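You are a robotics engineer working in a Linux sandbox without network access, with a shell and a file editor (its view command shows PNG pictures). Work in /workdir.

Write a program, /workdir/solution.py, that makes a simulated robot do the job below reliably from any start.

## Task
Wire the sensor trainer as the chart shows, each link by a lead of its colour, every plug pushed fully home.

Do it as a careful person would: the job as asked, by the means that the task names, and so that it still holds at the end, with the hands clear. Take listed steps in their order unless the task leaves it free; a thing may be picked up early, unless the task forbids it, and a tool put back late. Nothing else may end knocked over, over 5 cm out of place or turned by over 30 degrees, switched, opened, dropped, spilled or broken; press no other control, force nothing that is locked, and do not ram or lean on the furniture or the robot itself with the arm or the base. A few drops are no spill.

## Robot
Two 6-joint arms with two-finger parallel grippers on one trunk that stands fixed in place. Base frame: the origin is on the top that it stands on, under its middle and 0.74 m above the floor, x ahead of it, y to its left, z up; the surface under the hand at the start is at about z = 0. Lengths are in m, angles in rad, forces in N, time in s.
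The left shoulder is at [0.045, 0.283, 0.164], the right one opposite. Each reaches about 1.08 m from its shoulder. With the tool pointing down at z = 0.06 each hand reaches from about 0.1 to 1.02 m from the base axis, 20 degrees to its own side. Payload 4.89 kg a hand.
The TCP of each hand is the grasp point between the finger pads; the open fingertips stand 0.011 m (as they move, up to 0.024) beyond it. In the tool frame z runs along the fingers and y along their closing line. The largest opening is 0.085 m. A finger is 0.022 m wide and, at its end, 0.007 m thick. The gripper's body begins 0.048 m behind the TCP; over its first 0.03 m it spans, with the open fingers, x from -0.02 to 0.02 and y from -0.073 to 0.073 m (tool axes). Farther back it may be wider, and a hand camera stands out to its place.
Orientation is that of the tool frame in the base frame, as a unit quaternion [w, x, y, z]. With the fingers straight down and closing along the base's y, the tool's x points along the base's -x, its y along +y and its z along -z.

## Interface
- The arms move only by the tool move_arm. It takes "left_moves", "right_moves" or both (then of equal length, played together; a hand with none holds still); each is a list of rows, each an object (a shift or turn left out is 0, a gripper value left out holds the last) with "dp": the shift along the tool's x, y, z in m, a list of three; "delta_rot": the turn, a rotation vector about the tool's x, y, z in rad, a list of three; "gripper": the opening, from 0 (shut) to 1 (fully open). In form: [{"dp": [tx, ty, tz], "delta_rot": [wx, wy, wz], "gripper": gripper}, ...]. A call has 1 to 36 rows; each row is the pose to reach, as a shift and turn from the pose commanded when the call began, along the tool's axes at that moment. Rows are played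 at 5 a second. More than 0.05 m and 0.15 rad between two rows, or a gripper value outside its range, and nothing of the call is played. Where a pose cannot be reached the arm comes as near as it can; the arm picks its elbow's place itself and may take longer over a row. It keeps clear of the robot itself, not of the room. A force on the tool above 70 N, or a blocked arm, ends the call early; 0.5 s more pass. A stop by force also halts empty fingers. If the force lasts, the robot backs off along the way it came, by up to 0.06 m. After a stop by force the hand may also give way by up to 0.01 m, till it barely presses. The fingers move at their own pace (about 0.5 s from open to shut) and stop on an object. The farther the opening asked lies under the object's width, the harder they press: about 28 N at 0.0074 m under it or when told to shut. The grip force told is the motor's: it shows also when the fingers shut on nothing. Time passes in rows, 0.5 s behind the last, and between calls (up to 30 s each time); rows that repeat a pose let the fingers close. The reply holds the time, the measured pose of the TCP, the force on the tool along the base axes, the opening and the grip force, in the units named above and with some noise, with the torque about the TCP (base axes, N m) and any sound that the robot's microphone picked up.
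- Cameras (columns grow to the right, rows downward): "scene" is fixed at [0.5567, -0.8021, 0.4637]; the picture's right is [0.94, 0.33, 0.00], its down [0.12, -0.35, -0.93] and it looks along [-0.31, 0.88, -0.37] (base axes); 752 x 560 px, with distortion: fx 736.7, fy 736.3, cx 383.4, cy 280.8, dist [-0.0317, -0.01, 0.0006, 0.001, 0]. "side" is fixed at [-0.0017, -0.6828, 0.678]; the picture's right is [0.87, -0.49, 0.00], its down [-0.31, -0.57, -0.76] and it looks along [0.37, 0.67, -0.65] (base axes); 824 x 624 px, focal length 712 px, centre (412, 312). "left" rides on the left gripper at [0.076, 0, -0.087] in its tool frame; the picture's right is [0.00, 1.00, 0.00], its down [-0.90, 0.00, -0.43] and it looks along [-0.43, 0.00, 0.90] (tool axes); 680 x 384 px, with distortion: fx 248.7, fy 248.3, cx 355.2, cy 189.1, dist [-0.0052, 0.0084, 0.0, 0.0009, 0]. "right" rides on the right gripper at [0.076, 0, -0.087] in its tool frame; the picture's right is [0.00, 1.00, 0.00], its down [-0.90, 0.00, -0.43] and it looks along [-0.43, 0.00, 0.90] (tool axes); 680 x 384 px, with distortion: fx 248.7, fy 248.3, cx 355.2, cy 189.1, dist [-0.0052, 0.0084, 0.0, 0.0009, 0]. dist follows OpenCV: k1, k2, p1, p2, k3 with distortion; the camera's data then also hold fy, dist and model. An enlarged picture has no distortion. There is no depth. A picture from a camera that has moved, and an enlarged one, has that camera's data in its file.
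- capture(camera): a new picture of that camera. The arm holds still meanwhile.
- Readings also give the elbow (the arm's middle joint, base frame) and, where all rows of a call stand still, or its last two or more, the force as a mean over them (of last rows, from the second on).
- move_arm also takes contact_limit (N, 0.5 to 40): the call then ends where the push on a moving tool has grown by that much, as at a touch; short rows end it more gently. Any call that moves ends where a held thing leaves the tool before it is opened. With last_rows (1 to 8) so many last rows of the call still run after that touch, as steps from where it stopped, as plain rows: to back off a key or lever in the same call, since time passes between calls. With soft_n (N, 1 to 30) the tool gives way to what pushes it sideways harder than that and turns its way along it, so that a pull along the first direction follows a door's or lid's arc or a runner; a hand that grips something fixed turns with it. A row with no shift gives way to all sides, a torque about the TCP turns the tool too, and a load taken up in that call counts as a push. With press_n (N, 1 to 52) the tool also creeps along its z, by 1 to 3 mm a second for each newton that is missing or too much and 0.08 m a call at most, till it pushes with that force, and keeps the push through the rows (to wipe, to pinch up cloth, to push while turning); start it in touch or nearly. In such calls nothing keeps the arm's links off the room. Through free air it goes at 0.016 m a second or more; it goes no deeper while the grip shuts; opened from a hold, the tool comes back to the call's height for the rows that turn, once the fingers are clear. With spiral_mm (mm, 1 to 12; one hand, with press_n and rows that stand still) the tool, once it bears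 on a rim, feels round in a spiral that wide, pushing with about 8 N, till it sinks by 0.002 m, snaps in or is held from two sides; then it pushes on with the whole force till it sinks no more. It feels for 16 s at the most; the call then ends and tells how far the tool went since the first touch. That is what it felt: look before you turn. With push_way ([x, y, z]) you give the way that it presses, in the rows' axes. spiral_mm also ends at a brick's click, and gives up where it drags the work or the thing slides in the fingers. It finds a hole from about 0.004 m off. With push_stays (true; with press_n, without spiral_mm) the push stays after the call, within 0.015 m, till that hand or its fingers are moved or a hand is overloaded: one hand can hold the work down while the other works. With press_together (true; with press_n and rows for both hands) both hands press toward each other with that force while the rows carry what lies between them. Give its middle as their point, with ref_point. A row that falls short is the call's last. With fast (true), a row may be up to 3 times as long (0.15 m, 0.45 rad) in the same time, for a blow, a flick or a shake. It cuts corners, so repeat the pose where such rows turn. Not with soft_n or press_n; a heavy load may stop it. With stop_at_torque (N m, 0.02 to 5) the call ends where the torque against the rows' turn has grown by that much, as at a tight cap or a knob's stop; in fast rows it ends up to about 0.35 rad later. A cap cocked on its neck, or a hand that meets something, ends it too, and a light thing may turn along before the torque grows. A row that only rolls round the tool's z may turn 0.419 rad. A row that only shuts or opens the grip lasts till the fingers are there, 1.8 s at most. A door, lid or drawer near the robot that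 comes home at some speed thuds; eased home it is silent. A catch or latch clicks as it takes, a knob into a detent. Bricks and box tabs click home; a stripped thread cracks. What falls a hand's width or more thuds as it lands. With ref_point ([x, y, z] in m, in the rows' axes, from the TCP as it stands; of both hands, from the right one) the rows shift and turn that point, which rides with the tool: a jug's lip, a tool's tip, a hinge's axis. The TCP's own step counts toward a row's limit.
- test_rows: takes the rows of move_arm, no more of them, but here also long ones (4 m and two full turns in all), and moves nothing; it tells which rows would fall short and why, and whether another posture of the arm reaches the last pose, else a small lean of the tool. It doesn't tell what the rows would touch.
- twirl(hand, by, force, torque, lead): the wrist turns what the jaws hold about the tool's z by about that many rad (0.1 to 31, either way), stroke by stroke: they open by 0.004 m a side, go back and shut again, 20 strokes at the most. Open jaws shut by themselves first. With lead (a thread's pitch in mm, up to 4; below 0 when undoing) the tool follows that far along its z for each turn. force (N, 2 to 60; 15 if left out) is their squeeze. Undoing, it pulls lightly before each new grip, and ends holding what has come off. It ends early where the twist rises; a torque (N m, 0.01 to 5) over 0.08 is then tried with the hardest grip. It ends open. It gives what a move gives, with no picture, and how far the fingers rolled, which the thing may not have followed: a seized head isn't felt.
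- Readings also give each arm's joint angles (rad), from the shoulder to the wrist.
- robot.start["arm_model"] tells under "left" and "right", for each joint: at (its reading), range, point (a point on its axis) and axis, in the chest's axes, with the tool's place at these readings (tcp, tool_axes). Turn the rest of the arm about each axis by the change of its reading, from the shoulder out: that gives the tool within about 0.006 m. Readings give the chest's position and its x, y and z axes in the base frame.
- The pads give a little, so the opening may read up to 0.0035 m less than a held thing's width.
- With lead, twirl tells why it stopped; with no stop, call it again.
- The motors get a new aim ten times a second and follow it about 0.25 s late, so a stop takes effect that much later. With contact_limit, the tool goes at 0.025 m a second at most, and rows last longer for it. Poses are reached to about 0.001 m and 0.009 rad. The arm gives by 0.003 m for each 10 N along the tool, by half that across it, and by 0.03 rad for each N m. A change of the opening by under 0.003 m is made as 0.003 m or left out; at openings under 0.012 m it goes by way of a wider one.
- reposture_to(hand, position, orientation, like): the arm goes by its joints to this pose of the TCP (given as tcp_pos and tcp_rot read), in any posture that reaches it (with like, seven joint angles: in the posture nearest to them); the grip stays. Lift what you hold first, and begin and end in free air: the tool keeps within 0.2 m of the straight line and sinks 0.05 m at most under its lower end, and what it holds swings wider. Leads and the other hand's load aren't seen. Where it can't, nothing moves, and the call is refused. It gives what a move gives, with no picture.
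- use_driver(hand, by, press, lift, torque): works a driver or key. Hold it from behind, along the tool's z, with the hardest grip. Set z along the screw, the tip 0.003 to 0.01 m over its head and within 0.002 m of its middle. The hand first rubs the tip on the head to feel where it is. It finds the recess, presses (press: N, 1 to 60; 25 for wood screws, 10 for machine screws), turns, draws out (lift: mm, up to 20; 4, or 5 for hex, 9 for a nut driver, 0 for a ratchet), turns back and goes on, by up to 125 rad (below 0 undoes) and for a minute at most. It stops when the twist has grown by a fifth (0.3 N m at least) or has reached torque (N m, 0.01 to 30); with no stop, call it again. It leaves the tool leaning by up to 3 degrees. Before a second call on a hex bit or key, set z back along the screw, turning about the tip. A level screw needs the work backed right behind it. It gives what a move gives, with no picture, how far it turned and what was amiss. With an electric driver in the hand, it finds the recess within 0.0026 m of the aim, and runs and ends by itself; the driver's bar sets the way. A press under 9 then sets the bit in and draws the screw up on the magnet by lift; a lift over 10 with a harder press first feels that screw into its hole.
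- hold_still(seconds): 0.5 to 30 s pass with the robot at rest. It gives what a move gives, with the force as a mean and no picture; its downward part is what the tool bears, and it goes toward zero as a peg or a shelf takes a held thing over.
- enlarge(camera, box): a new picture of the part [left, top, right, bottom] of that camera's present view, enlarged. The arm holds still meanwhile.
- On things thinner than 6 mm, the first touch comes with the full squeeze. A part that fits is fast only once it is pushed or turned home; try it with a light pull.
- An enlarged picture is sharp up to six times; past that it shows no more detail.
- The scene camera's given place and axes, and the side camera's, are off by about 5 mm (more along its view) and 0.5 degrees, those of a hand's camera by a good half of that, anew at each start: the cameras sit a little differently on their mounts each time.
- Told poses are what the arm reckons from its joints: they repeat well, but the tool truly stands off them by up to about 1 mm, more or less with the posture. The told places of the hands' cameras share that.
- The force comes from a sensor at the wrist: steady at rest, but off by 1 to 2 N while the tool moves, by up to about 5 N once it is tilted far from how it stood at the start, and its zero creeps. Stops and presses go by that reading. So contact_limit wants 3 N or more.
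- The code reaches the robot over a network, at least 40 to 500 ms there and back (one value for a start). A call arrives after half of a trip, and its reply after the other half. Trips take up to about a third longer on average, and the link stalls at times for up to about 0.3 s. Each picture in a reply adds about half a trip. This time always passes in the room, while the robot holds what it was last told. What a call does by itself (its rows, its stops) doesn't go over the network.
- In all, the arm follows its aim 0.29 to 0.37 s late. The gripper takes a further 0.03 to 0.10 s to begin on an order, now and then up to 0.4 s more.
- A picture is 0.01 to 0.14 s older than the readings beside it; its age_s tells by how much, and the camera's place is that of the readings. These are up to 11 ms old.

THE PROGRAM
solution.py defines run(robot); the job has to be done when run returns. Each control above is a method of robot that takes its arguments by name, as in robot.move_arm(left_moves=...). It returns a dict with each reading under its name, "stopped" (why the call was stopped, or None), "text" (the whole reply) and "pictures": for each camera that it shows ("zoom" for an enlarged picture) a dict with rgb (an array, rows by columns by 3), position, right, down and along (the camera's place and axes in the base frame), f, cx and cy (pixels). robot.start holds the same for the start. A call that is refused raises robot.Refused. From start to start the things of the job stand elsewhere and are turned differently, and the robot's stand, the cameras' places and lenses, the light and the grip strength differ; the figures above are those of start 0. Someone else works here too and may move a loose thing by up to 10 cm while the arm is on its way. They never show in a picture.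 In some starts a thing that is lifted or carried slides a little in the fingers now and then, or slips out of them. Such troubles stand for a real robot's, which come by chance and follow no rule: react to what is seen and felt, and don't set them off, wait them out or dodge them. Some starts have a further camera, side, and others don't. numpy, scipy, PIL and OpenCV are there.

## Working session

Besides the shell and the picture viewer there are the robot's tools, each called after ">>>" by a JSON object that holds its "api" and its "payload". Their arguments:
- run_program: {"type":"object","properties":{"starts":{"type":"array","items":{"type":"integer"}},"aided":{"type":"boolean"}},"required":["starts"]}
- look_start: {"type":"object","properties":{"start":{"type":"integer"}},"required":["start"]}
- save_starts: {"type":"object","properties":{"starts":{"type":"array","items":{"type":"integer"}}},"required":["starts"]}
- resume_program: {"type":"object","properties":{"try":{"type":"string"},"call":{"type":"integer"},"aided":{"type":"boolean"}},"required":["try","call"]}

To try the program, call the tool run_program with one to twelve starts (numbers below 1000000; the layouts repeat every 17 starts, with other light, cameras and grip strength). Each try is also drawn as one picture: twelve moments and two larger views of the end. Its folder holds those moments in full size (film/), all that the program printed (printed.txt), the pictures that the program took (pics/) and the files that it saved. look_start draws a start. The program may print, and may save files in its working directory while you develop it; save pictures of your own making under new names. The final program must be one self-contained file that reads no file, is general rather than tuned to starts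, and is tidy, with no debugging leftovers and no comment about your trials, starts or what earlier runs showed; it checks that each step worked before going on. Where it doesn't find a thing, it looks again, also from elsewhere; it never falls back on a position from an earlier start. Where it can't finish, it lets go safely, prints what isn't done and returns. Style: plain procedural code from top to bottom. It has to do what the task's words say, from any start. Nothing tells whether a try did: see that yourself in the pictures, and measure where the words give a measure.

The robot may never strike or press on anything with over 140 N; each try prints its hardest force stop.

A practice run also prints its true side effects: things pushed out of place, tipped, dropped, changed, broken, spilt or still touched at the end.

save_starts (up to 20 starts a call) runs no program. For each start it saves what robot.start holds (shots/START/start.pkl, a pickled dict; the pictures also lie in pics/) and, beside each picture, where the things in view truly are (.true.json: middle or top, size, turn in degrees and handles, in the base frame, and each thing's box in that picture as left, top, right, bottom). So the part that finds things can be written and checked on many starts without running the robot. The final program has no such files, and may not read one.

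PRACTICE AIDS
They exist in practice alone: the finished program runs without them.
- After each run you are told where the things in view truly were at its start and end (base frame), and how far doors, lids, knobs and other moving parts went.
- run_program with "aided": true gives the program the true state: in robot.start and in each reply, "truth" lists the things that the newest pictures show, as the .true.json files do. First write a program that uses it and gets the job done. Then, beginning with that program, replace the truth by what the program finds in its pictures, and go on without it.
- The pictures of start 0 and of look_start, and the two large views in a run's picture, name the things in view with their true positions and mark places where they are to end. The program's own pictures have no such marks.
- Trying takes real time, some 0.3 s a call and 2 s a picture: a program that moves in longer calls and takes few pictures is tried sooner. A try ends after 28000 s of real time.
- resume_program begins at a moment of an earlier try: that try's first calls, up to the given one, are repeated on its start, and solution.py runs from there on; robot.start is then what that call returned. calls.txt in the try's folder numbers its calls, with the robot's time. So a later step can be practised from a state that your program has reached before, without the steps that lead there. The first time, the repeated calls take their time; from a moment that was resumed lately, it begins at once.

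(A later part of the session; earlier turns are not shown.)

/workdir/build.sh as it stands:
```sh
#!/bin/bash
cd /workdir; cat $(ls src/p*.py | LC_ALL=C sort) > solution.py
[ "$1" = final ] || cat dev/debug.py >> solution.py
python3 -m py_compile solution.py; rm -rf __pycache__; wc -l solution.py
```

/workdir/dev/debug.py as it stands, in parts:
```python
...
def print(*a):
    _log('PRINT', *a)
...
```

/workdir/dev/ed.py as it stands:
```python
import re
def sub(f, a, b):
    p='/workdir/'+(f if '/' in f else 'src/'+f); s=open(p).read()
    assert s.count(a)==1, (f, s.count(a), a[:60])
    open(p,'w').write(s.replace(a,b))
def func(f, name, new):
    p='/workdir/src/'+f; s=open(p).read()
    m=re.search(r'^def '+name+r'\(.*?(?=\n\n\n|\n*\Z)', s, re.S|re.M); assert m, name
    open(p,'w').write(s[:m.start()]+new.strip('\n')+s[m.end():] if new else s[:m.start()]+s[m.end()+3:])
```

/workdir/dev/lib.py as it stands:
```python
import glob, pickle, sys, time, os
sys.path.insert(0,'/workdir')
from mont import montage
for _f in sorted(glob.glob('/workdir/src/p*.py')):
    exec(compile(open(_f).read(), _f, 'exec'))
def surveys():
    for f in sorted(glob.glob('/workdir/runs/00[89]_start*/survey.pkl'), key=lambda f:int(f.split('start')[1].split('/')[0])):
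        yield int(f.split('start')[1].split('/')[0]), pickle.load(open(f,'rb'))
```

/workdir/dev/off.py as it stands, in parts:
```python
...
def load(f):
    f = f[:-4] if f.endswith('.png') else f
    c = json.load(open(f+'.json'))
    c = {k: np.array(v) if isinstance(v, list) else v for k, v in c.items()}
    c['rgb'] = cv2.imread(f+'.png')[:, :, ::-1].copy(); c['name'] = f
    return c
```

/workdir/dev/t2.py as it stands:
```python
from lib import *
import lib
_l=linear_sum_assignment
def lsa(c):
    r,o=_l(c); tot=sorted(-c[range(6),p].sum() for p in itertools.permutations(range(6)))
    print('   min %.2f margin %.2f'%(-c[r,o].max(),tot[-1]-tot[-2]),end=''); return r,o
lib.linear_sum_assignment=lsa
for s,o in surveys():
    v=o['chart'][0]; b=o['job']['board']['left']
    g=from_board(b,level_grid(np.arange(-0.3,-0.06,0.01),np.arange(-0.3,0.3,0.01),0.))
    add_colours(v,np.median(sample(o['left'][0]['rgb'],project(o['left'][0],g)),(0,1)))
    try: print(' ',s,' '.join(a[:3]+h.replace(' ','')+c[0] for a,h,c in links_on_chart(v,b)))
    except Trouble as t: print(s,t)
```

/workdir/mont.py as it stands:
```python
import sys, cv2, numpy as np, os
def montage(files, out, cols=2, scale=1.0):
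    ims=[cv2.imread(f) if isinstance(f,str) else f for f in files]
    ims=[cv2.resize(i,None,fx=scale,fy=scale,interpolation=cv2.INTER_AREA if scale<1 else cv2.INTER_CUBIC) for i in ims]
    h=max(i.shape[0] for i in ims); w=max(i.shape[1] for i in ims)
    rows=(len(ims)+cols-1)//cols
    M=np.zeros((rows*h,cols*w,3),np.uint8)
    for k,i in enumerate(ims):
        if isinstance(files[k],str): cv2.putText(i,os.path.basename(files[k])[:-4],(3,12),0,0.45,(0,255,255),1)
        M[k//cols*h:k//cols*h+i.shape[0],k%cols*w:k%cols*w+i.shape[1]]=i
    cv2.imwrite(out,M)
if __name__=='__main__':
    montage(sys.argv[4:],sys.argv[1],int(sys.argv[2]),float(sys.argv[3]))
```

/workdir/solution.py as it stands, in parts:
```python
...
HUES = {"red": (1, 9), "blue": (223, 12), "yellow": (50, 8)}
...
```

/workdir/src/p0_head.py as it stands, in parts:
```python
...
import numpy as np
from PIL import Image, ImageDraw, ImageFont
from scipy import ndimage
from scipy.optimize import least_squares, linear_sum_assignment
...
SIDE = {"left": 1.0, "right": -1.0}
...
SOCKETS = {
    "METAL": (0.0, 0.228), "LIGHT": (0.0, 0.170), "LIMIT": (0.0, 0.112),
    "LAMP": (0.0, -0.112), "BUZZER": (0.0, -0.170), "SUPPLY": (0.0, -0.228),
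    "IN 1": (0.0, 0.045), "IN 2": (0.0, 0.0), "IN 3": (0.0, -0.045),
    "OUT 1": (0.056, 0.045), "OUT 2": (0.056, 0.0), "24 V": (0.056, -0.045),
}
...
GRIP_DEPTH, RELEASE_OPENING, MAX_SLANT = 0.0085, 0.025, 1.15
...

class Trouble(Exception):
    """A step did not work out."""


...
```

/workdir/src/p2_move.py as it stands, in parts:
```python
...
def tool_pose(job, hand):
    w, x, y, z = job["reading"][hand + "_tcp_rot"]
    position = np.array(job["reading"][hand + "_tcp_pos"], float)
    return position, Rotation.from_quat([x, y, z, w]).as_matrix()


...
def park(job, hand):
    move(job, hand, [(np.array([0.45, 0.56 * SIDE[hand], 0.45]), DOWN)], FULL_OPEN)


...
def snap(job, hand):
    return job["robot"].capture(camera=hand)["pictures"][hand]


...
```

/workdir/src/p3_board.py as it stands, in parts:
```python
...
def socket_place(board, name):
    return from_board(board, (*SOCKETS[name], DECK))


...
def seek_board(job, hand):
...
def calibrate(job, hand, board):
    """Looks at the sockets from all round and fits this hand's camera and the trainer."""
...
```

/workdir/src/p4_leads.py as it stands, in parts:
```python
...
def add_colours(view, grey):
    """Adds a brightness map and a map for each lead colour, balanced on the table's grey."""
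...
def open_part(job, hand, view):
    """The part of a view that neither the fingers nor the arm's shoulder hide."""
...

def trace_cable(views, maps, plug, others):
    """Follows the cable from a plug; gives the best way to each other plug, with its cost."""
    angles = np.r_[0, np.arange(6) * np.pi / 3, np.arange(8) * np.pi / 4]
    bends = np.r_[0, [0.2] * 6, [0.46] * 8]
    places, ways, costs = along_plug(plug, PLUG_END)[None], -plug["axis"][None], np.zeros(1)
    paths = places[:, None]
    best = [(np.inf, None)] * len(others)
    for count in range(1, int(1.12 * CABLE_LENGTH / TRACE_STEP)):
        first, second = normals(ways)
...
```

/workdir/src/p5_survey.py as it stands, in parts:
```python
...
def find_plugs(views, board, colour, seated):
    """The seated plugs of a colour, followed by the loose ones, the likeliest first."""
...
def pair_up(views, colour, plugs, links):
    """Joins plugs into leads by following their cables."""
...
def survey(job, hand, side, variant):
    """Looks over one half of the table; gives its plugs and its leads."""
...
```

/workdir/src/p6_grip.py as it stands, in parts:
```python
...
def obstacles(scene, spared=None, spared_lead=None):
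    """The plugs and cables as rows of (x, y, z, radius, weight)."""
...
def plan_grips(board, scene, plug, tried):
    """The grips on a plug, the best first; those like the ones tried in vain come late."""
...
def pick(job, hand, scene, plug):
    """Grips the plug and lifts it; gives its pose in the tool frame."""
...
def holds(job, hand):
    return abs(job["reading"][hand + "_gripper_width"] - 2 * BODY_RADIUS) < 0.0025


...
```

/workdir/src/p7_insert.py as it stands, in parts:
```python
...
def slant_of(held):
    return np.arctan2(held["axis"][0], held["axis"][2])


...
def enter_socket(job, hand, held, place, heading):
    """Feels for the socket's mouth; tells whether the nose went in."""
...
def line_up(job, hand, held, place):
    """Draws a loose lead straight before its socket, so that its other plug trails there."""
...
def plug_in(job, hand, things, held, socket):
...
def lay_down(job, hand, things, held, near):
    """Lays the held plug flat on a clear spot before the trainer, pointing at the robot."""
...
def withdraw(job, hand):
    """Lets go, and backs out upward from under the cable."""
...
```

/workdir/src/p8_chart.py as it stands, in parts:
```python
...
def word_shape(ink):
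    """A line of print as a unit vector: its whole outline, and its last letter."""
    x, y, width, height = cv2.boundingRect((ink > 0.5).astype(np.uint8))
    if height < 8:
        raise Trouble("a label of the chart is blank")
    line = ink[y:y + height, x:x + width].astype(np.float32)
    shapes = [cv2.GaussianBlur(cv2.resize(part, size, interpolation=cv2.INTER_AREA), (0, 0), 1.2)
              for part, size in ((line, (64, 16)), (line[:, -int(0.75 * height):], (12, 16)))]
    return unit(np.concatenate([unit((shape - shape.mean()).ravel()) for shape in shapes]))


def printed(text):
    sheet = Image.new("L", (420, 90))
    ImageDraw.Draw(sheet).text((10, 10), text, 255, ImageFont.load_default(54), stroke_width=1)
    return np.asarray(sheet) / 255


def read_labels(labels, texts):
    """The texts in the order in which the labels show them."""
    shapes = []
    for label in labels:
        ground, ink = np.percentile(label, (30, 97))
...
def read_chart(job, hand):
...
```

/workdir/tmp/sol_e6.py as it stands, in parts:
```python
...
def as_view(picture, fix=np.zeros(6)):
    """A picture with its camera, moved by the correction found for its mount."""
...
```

View /workdir/tmp/c.png

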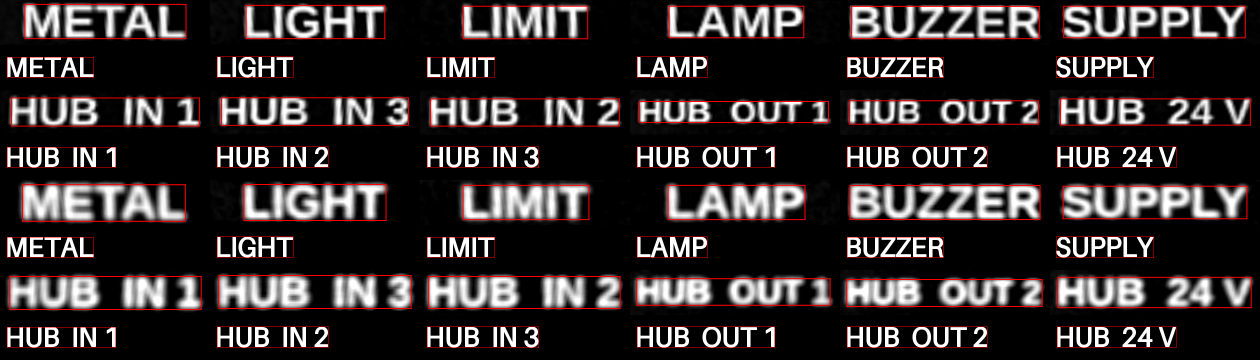

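```bash
cd /workdir/dev && python3 - <<'EOF'
from ed import *
sub('p0_head.py','from PIL import Image, ImageDraw, ImageFont\n','')
sub('p0_head.py','''

class Trouble(''','''
# The letters that the chart uses, as strokes through points written as digit pairs (x, y).
STROKES = {
    "A": "084088 2565", "B": "08005061625404 5475775808", "E": "60000868 0464",
    "G": "71502002062858777444", "H": "0008 6068 0464", "I": "0008", "L": "000868",
    "M": "0800488088", "N": "08006860", "O": "205072765828060220", "P": "08005061635505",
    "R": "08005071735404 4478", "S": "61501001036567581807", "T": "0060 3038",
    "U": "000718586760", "V": "003860", "Y": "003460 3438", "Z": "00600868",
    "1": "023038 0858", "2": "01104051530858", "3": "0110405152245557481807", "4": "48400656",
}


class Trouble(''')
func('p8_chart.py','printed','''
def printed(text):
    sheet, left = np.zeros((60, 400), np.float32), 10
    for letter in text:
        strokes = [5 * np.array(list(stroke), int).reshape(-1, 2) + (left, 10)
                   for stroke in STROKES.get(letter, "").split()]
        cv2.polylines(sheet, strokes, False, 1.0, 8)
        left = max([left] + [stroke[:, 0].max() for stroke in strokes]) + 16
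    return sheet
''')
sub('p8_chart.py','''    line = ink[y:y + height, x:x + width].astype(np.float32)
''','''    line = ink[y:y + height, x:x + width].astype(np.float32)
    line = line[:, ndimage.maximum_filter1d(line.max(0), height // 4) > 0.5]
''')
EOF
python3 t2.py
cat > ../src/p9_main.py <<'EOF'
# ---------------------------------------------------------------- the job

def set_up(job):
    """Finds the trainer, calibrates both hand cameras on it and reads the chart."""
    for hand in SIDE:
        lens = job["lens"][hand] = as_view(snap(job, hand))
        position, axes = tool_pose(job, hand)
        job["mount"][hand] = (lens["eye"] - position) @ axes, axes.T @ lens["axes"]
        job["fix"][hand] = np.zeros(6)
    use_hand(job, "left")
    calibrate(job, "left", seek_board(job, "left"))
    use_hand(job, "right")
    calibrate(job, "right", job["board"]["left"])
    # The hub's back row comes first, and outer modules before inner ones.
    job["links"] = sorted(read_chart(job, "right"),
                          key=lambda link: (-SOCKETS[link[1]][0], -abs(SOCKETS[link[0]][1])))


def use_hand(job, hand):
    if hand != job["hand"]:
        park(job, job["hand"])
        job["hand"] = hand


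def is_wired(job, link):
    return all(socket in job["seated"] for socket in link[:2])


def take_stock(job, scene):
    """Strikes off the plugs that are no longer in their sockets."""
    job["seated"] = {plug["socket"]: plug["colour"] for plug in scene["plugs"] if plug["socket"]}


def choose_plug(job, hand, scene, link):
    """The lead and the plug that carry a link further, and the socket for that plug."""
    *sockets, colour = link
    board = job["board"][hand]
    leads = [lead for lead in scene["leads"]
             if lead["colour"] == colour and not lead["ends"][1]["socket"]]
    empty = [socket for socket in sockets if socket not in job["seated"]]
    if len(empty) == 1:
        for lead in leads:
            if lead["ends"][0]["socket"] in sockets:
                return lead, lead["ends"][1], empty[0]
        raise Trouble(f"the loose end for {empty[0]} is not found")
    place, choices = socket_place(board, empty[0]), []
    for lead in leads:
        for plug, mate in (lead["ends"], lead["ends"][::-1]):
            grips = [] if lead["ends"][0]["socket"] else plan_grips(board, scene, plug, job["tried"])
            if grips:
                crossed = (plug["middle"] - mate["middle"])[1] * SOCKETS[empty[0]][1] < 0
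                cost = grips[0]["cost"] + 10 * abs(plug["middle"][1] - place[1]) + 2.5 * crossed
                choices.append((cost + 0.2 * lead["cost"], lead, plug))
    if not choices:
        raise Trouble(f"no loose {colour} lead is found")
    return (*min(choices, key=lambda choice: choice[0])[1:], empty[0])


def advance(job, hand, scene, link):
    """Brings one plug of the link home, or at least to where it is easier to grip."""
    lead, plug, socket = choose_plug(job, hand, scene, link)
    place = socket_place(job["board"][hand], socket)
    things = obstacles(scene, plug, lead)
    near = lead["ends"][0]["middle"] if lead["ends"][0]["socket"] else place
    try:
        held = pick(job, hand, scene, plug)
    except Trouble:
        raise
    try:
        if slant_of(held) > MAX_SLANT:
            raise Trouble("the plug lay too awkwardly for a grip that can plug it in")
        if not lead["ends"][0]["socket"]:
            line_up(job, hand, held, place)
        plug_in(job, hand, things, held, socket)
    except Trouble:
        if holds(job, hand):
            lay_down(job, hand, things, held, near)
        raise


def wire(job, link):
    """Makes one link, looking anew before each step."""
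    side = np.sign(SOCKETS[link[0]][1])
    hands = sorted(SIDE, key=lambda hand: -side * SIDE[hand])
    for attempt in range(5):
        if is_wired(job, link):
            return
        hand = hands[0]
        use_hand(job, hand)
        try:
            scene = survey(job, hand, side, attempt)
            take_stock(job, scene)
            advance(job, hand, scene, link)
        except Trouble as trouble:
            print(f"{link[0]} to {link[1]}: {trouble}.")
            if isinstance(trouble, OutOfReach):
                hands.reverse()
        withdraw(job, hand)


def run(robot):
    job = {"robot": robot, "reading": robot.start, "hand": "right", "lens": {}, "mount": {},
           "fix": {}, "board": {}, "grey": {}, "links": [], "seated": {}, "tried": []}
    set_up(job)
    for link in job["links"]:
        wire(job, link)
        if not is_wired(job, link):
            break
    survey(job, job["hand"], 0.7 * SIDE[job["hand"]], 0)
    park(job, job["hand"])
    print(len(job["seated"]))
EOF
cd ..; ./build.sh; cat > dev/t4.py <<'EOF'
# smoke test of planning code with a fake robot
from lib import *
import lib
o=pickle.load(open('/workdir/runs/011_start4/sv04.pkl','rb')); st=pickle.load(open('/workdir/shots/4/start.pkl','rb'))
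print([k for k in st])
class R:
    start=st
    def move_arm(s,**k): return dict(st,stopped=None,right_gripper_width=0.015,text='')
    def test_rows(s,**k): return dict(text='')
job=dict(o['job'],robot=R(),reading=st,tried=[],links=[("SUPPLY","24 V","red")]); h='right'
views=[add_colours(v,job['grey'][h]) for v in o['views']]
print(open_part(job,h,views[0]).mean())
for v in views: v['open']=np.ones(v['value'].shape,np.float32)
it=itertools.cycle(views); lib.look_from=lambda *a: next(it); lib.HEIGHT=lambda j:0.1
t=time.time(); sc=survey(job,h,-1,0); print(time.time()-t,[(l['ends'][0]['socket'],l['cost']) for l in sc['leads']])
lead,plug,sock=choose_plug(job,h,sc,("BUZZER","OUT 2","blue"))
lib.inspect=lambda j,h,p:p; lib.look_at=lambda *a: views[0]
held=pick(job,h,sc,plug); things=obstacles(sc,plug,lead); pl=socket_place(job['board'][h],sock)
line_up(job,h,held,pl); lay_down(job,h,things,held,pl); withdraw(job,h); print(enter_socket(job,h,held,pl,0)); print(pair_up(views,'red',[],[]), pair_up(views,'red',sc['plugs'][:1],[]))
EOF
cd dev; python3 t4.py
```

```text
   min 0.82 margin 0.34   min 0.82 margin 0.34  0 METIN1y LIGIN3y LIMIN2y LAMOUT1b BUZOUT2b SUP24Vr
   min 0.82 margin 0.33   min 0.82 margin 0.33  1 METIN1y LIGIN3y LIMIN2y LAMOUT1b BUZOUT2b SUP24Vr
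   min 0.83 margin 0.34   min 0.83 margin 0.35  2 METIN1y LIGIN3y LIMIN2y LAMOUT1b BUZOUT2b SUP24Vr
   min 0.74 margin 0.30   min 0.71 margin 0.23  4 METIN1y LIGIN3y LIMIN2y LAMOUT1b BUZOUT2b SUP24Vr
   min 0.79 margin 0.35   min 0.61 margin 0.32  5 METIN1y LIGIN3y LIMIN2y LAMOUT1b BUZOUT2b SUP24Vr
   min 0.82 margin 0.35   min 0.86 margin 0.34  6 METIN1y LIGIN3y LIMIN2y LAMOUT1b BUZOUT2b SUP24Vr
   min 0.82 margin 0.33   min 0.80 margin 0.33  7 METIN1y LIGIN3y LIMIN2y LAMOUT1b BUZOUT2b SUP24Vr
   min 0.73 margin 0.33   min 0.71 margin 0.29  9 METIN1y LIGIN3y LIMIN2y LAMOUT1b BUZOUT2b SUP24Vr
   min 0.82 margin 0.35   min 0.81 margin 0.30  10 METIN1y LIGIN3y LIMIN2y LAMOUT1b BUZOUT2b SUP24Vr
   min 0.74 margin 0.31   min 0.69 margin 0.30  11 METIN1y LIGIN3y LIMIN2y LAMOUT1b BUZOUT2b SUP24Vr
   min 0.73 margin 0.30   min 0.55 margin 0.14  13 METIN3y LIGIN1y LIMIN2y LAMOUT1b BUZOUT2b SUP24Vr
   min 0.83 margin 0.35   min 0.88 margin 0.36  15 METIN1y LIGIN3y LIMIN2y LAMOUT1b BUZOUT2b SUP24Vr
1313 solution.py
['stopped', 'text', 'time_s', 'left_tcp_pos', 'left_tcp_rot', 'left_wrist_force', 'left_torque', 'left_gripper_width', 'left_gripper_force', 'left_joint angles', 'left_elbow', 'right_tcp_pos', 'right_tcp_rot', 'right_wrist_force', 'right_torque', 'right_gripper_width', 'right_gripper_force', 'right_joint angles', 'right_elbow', 'chest position', 'chest axes', 'pictures', 'arm_model']
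0.9874217
19.950770616531372 [('SUPPLY', np.float64(59.30020616459889)), (None, np.float64(7.112713976745258)), ('BUZZER', np.float64(8.74998810224631)), (None, np.float64(6.220453796140168)), (None, np.float64(9.841298748039966))]
Traceback (most recent call last):
  File "/workdir/dev/t4.py", line 18, in <module>
    held=pick(job,h,sc,plug); things=obstacles(sc,plug,lead); pl=socket_place(job['board'][h],sock)
  File "/workdir/src/p6_grip.py", line 131, in pick
    found = sight_plug(job, hand, plug)
  File "/workdir/src/p6_grip.py", line 114, in sight_plug
    raise Trouble(f"the {plug['colour']} plug has moved")
lib.Trouble: the blue plug has moved
```

```bash
cd /workdir/dev && cat > t5.py <<'EOF'
from lib import *
import lib, inspect as _i
src=open('/workdir/src/p4_leads.py').read(); src=src[src.index('def trace_cable'):]
cases=[('011_start4/sv04','blue'),('011_start0/sv02','blue'),('011_start0/sv10','yellow'),('011_start12/sv07','blue'),('011_start4/sv11','yellow')]
for f,col in cases:
    o=pickle.load(open(f'/workdir/runs/{f}.pkl','rb')); h=o['hand']
    views=[add_colours(v,o['job']['grey'][h]) for v in o['views']]
    for v in views: v['open']=np.ones(v['value'].shape,np.float32)
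    pl=[p for p in o['plugs'] if p['colour']==col]
    for n in (700,250,120):
        exec(src.replace(':700]',f':{n}]'),lib.__dict__)
        t=time.time(); L=pair_up(views,col,pl,[])
        ix=lambda p:[i for i,q in enumerate(pl) if q is p][0]
        print(f,n,round(time.time()-t,1),[(ix(l['ends'][0]),ix(l['ends'][1]),round(float(l['cost']),1)) for l in L])
t=time.time()
for col in HUES: find_plugs(views,o['job']['board'][h],col,[])
print(time.time()-t)
EOF
python3 t5.py
```

```text
011_start4/sv04 700 2.0 [(2, 3, 7.6), (0, 1, 9.3)]
011_start4/sv04 250 0.7 [(2, 3, 7.6), (0, 1, 9.3)]
011_start4/sv04 120 0.5 [(2, 3, 7.6), (0, 1, 9.3)]
011_start0/sv02 700 2.0 [(2, 3, 7.2), (0, 1, 7.6)]
011_start0/sv02 250 0.8 [(2, 3, 7.2), (0, 1, 7.6)]
011_start0/sv02 120 0.5 [(2, 3, 7.2), (0, 1, 7.6)]
011_start0/sv10 700 2.8 [(2, 4, 7.5), (1, 5, 12.2), (0, 3, 9.6)]
011_start0/sv10 250 1.3 [(4, 5, 8.3), (2, 3, 7.4), (0, 1, 33.2)]
011_start0/sv10 120 0.8 [(4, 5, 8.3), (2, 3, 7.4), (0, 1, 43.2)]
011_start12/sv07 700 2.0 [(1, 3, 8.9), (0, 2, 6.7)]
011_start12/sv07 250 0.9 [(1, 3, 8.9), (0, 2, 6.7)]
011_start12/sv07 120 0.5 [(1, 3, 8.9), (0, 2, 6.7)]
011_start4/sv11 700 3.2 [(3, 4, 13.4), (2, 5, 7.5), (0, 1, 9.1)]
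011_start4/sv11 250 1.3 [(3, 4, 18.4), (1, 2, 18.0), (0, 5, 52.0)]
011_start4/sv11 120 0.8 [(3, 5, 21.7), (1, 2, 72.9), (0, 4, 58.3)]
8.342423915863037
```

```bash
cd /workdir && cat build.sh && wc -l src/*.py dev/debug.py && cat src/p0_head.py src/p1_cam.py src/p1b_hand.py src/p2_move.py
```

```text
#!/bin/bash
cd /workdir; cat $(ls src/p*.py | LC_ALL=C sort) > solution.py
[ "$1" = final ] || cat dev/debug.py >> solution.py
python3 -m py_compile solution.py; rm -rf __pycache__; wc -l solution.py
   66 src/p0_head.py
   63 src/p1_cam.py
   24 src/p1b_hand.py
  101 src/p2_move.py
  114 src/p3_board.py
  209 src/p4_leads.py
  115 src/p5_survey.py
  163 src/p6_grip.py
  170 src/p7_insert.py
   70 src/p8_chart.py
  111 src/p9_main.py
  107 dev/debug.py
 1313 total
"""Wires the sensor trainer as its chart shows.

The hand cameras are calibrated on the trainer's sockets. The leads are then found and
traced in 3-D, and each plug is gripped at a slant, turned upright and pushed home.
"""
import itertools

import cv2
import numpy as np
from scipy import ndimage
from scipy.optimize import least_squares, linear_sum_assignment
from scipy.spatial.transform import Rotation

X, Y, Z = np.eye(3)
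SIDE = {"left": 1.0, "right": -1.0}
DOWN = np.diag([-1.0, 1.0, -1.0])
FULL_OPEN = 0.085
SHOULDER_RADIUS = 0.072
PAD_WIDTH, PAD_CORNER = 0.022, np.array([-0.011, 0.0, 0.0235])

# The trainer, in its own frame: the origin is on the table under the hub's socket IN 2.
DECK = 0.0418
SOCKETS = {
    "METAL": (0.0, 0.228), "LIGHT": (0.0, 0.170), "LIMIT": (0.0, 0.112),
    "LAMP": (0.0, -0.112), "BUZZER": (0.0, -0.170), "SUPPLY": (0.0, -0.228),
    "IN 1": (0.0, 0.045), "IN 2": (0.0, 0.0), "IN 3": (0.0, -0.045),
    "OUT 1": (0.056, 0.045), "OUT 2": (0.056, 0.0), "24 V": (0.056, -0.045),
}
MODULES, HUB_SOCKETS = list(SOCKETS)[:6], list(SOCKETS)[6:]
SOCKET_POINTS = np.array([(x, y, DECK) for x, y in SOCKETS.values()])
RING_INNER, RING_OUTER = 0.0073, 0.0104
TRAINER_BOXES = np.array([[(-0.027, -0.250, 0.0), (0.077, 0.250, DECK)],
                          [(-0.042, -0.272, 0.0), (0.090, 0.272, 0.008)],
                          [(0.041, -0.185, 0.0), (0.069, -0.098, 0.066)],
                          [(0.041, 0.098, 0.0), (0.069, 0.242, 0.062)]])
CHART_FOOT, CHART_UP = np.array([0.105, 0.0, 0.0]), np.array([0.5, 0.0, 0.866])

# A plug, measured from its tip: black nose, metal collar, coloured body and boot.
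NOSE_END, COLLAR_END, BODY_END, PLUG_END = 0.010, 0.020, 0.037, 0.045
BODY_MIDDLE = (COLLAR_END + BODY_END) / 2
NOSE_RADIUS, BODY_RADIUS, BOOT_RADIUS, CABLE_RADIUS = 0.004, 0.0075, 0.0036, 0.002
CABLE_LENGTH, TRACE_STEP = 0.315, 0.005
NOSE_WIDTH, DEPTH_TRUST = 0.008, 0.0
LONE_END_COST, KNOWN_LEAD_COST, LOST_CABLE_COST = 24.0, 12.0, 45.0
GRIP_DEPTH, RELEASE_OPENING, MAX_SLANT = 0.0085, 0.025, 1.15
HUES = {"red": (1, 9), "blue": (223, 12), "yellow": (50, 8)}

# The letters that the chart uses, as strokes through points written as digit pairs (x, y).
STROKES = {
    "A": "084088 2565", "B": "08005061625404 5475775808", "E": "60000868 0464",
    "G": "71502002062858777444", "H": "0008 6068 0464", "I": "0008", "L": "000868",
    "M": "0800488088", "N": "08006860", "O": "205072765828060220", "P": "08005061635505",
    "R": "08005071735404 4478", "S": "61501001036567581807", "T": "0060 3038",
    "U": "000718586760", "V": "003860", "Y": "003460 3438", "Z": "00600868",
    "1": "023038 0858", "2": "01104051530858", "3": "0110405152245557481807", "4": "48400656",
}


class Trouble(Exception):
    """A step did not work out."""


class OutOfReach(Trouble):
    """This hand cannot get there."""


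# ---------------------------------------------------------------- geometry and cameras

def unit(v):
    v = np.asarray(v, float)
    return v / (np.linalg.norm(v, axis=-1, keepdims=True) + 1e-12)


def length(v):
    return np.linalg.norm(v, axis=-1)


def turn(vector):
    return Rotation.from_rotvec(vector).as_matrix()


def turn_vector(matrix):
    return Rotation.from_matrix(matrix).as_rotvec()


def normals(axis):
    """Two unit vectors square to each other and to the axis (or to each of many)."""
    first = unit(np.cross(axis, np.where(np.abs(axis[..., 2:]) < 0.9, Z, X)))
    return first, np.cross(axis, first)


def as_view(picture, fix=np.zeros(6)):
    """A picture with its camera, moved by the correction found for its mount."""
    axes = turn(turn_vector(np.column_stack([picture[k] for k in ("right", "down", "along")])))
    return {"rgb": picture["rgb"],
            "eye": np.asarray(picture["position"]) + axes @ fix[:3],
            "axes": axes @ turn(fix[3:]),
            "f": np.array([picture["f"], picture.get("fy", picture["f"])]),
            "centre": np.array([picture["cx"], picture["cy"]]) - 0.5,
            "dist": picture.get("dist")}


def project(view, points):
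    local = (points - view["eye"]) @ view["axes"]
    depth = np.maximum(local[..., 2], 1e-3)
    x, y = np.clip(local[..., 0] / depth, -3, 3), np.clip(local[..., 1] / depth, -3, 3)
    if view["dist"] is not None:
        k1, k2, p1, p2, k3 = view["dist"]
        r2 = x * x + y * y
        gain = 1 + r2 * (k1 + r2 * (k2 + r2 * k3))
        x, y = (x * gain + 2 * p1 * x * y + p2 * (r2 + 2 * x * x),
                y * gain + 2 * p2 * x * y + p1 * (r2 + 2 * y * y))
    return np.stack([x, y], -1) * view["f"] + view["centre"]


def sample(image, pixels, outside=0.0):
    """The image's values at an array of pixel positions of any shape."""
    flat = pixels.reshape(-1, 2).astype(np.float32)
    count = len(flat)
    flat = np.pad(flat, ((0, 1024 - count % 1024), (0, 0))).reshape(-1, 1024, 2)
    values = cv2.remap(image, flat, None, cv2.INTER_LINEAR, borderValue=(outside,) * 4)
    channels = image.shape[2:]
    return values.reshape((-1,) + channels)[:count].reshape(pixels.shape[:-1] + channels)


def level_grid(xs, ys, z):
    return np.stack(np.broadcast_arrays(xs[:, None], ys[None, :], z), -1)


def hand_parts(opening):
    """The hand in its tool frame, as solids between two rectangles (z, x0, x1, y0, y1).

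    The pads come first.
    """
    half = opening * 500
    back = np.sqrt(57.15 ** 2 - (half - 5.6) ** 2) - 57.15
    finger = np.array([
        [(23.5 + back, -11, 11, half, half + 7.3), (back - 15, -11, 11, half, half + 7.3)],
        [(17.5 + back, -7.5, 7.5, half, half + 14), (back - 15, -7.5, 7.5, half, half + 14)],
        [(back - 15, -14, 14, half, half + 14), (back - 21, -14, 14, half, half + 32)],
        [(back - 21, -14, 14, half, half + 32), (-75, -18, 18, 6, 70)]])
    body = [[(-48, -15, 15, -17, 17), (-100, -20, 20, -42, 42)],
            [(-100, -38, 38, -34, 34), (-300, -44, 44, -44, 44)],
            [(-82, -56, -33, -18, 18), (-122, -56, -33, -18, 18)],
            [(-82, 66, 92, -14, 14), (-122, 38, 100, -14, 14)]]
    mirrored = finger[..., [0, 1, 2, 4, 3]] * [1, 1, 1, -1, -1]
    return np.concatenate([np.stack([finger, mirrored], 1).reshape(-1, 2, 5), body]) / 1000


def part_corners(parts):
    return parts[..., [[1, 3, 0], [1, 4, 0], [2, 4, 0], [2, 3, 0]]]


# ---------------------------------------------------------------- moving and looking

def tool_pose(job, hand):
    w, x, y, z = job["reading"][hand + "_tcp_rot"]
    position = np.array(job["reading"][hand + "_tcp_pos"], float)
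    return position, Rotation.from_quat([x, y, z, w]).as_matrix()


def attitude(lean_x, lean_y, heading):
    """The tool's axes: pointing down, turned to a heading, then leaned."""
    return turn([lean_x, lean_y, 0.0]) @ turn(Z * heading) @ DOWN


def attitude_angles(hand, axes):
    """The inverse of attitude, with the heading in the range that this wrist can reach."""
    hinge = np.cross(-Z, axes[:, 2])
    lean = unit(hinge) * np.arctan2(length(hinge), -axes[2, 2])
    level = turn(-lean) @ axes @ DOWN
    middle = -0.7 * SIDE[hand]
    heading = (np.arctan2(level[1, 0], level[0, 0]) - middle + np.pi) % (2 * np.pi)
    return np.array([lean[0], lean[1], heading - np.pi + middle])


def path_rows(job, hand, poses, step, step_turn):
    """Rows that lead from the present pose straight through the given poses."""
    origin, frame = tool_pose(job, hand)
    rows, place, angles = [], origin, attitude_angles(hand, frame)
    for goal, axes in poses:
        shift, swing = goal - place, attitude_angles(hand, axes) - angles
        count = int(max(length(shift) / step,
                        (length(swing[:2]) + abs(swing[2])) / step_turn)) + 1
        for share in np.arange(1, count + 1) / count:
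            rows.append({
                "dp": ((place + share * shift - origin) @ frame).tolist(),
                "delta_rot": turn_vector(frame.T @ attitude(*(angles + share * swing))).tolist()})
        place, angles = goal, angles + swing
    return rows


def play(job, hand, rows, **options):
    job["reading"] = job["robot"].move_arm(**{hand + "_moves": rows}, **options)
    return job["reading"]


def move(job, hand, poses, opening=None, step=0.04, rest=0, **options):
    """Moves through the poses; tells whether that ended without a stop."""
    for index in range(len(poses), 0, -1):
        rows = path_rows(job, hand, poses[:index], step, 0.14)
        if len(rows) + rest <= 36:
            break
    whole = len(rows) + rest <= 36
    rows = (rows + rows[-1:] * rest)[:36]
    if opening is not None:
        rows = [dict(row, gripper=opening / FULL_OPEN) for row in rows]
    if play(job, hand, rows, **options)["stopped"]:
        return False
    left_over = poses[index if whole else 0:]
    return not left_over or move(job, hand, left_over, opening, step, rest, **options)


def reachable(job, hand, poses):
    rows = path_rows(job, hand, poses, 0.25, 0.7)[:36]
    return "fall short" not in job["robot"].test_rows(**{hand + "_moves": rows})["text"]


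def park(job, hand):
    move(job, hand, [(np.array([0.45, 0.56 * SIDE[hand], 0.45]), DOWN)], FULL_OPEN)


def viewing_pose(job, hand, eye, target, heading=0.0, above=0.2):
    """The tool pose that sets the camera at eye, with the target above the picture's middle."""
    along = unit(target - eye)
    right = unit(np.cross(turn(Z * heading) @ (X + 0.3 * Z), along))
    camera = np.column_stack([right, np.cross(along, right), along]) @ turn(-above * X)
    offset, mount = job["mount"][hand]
    axes = camera @ mount.T
    return eye - axes @ offset, axes


def snap(job, hand):
    return job["robot"].capture(camera=hand)["pictures"][hand]


def look(job, hand):
    return as_view(snap(job, hand), job["fix"][hand])


def look_closely(job, hand, target, zoom):
    """An enlarged picture of what lies around the target."""
    position, axes = tool_pose(job, hand)
    offset, mount = job["mount"][hand]
    fix = job["fix"][hand]
    lens = dict(job["lens"][hand], axes=axes @ mount @ turn(fix[3:]),
                eye=position + axes @ (offset + mount @ fix[:3]))
    size = np.array(lens["rgb"].shape[1::-1])
    half = np.round(size / zoom / 2)
    middle = np.round(np.clip(project(lens, target), half, size - half))
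    box = [int(v) for v in np.r_[middle - half, middle + half]]
    return as_view(job["robot"].enlarge(camera=hand, box=box)["pictures"]["zoom"], fix)
```

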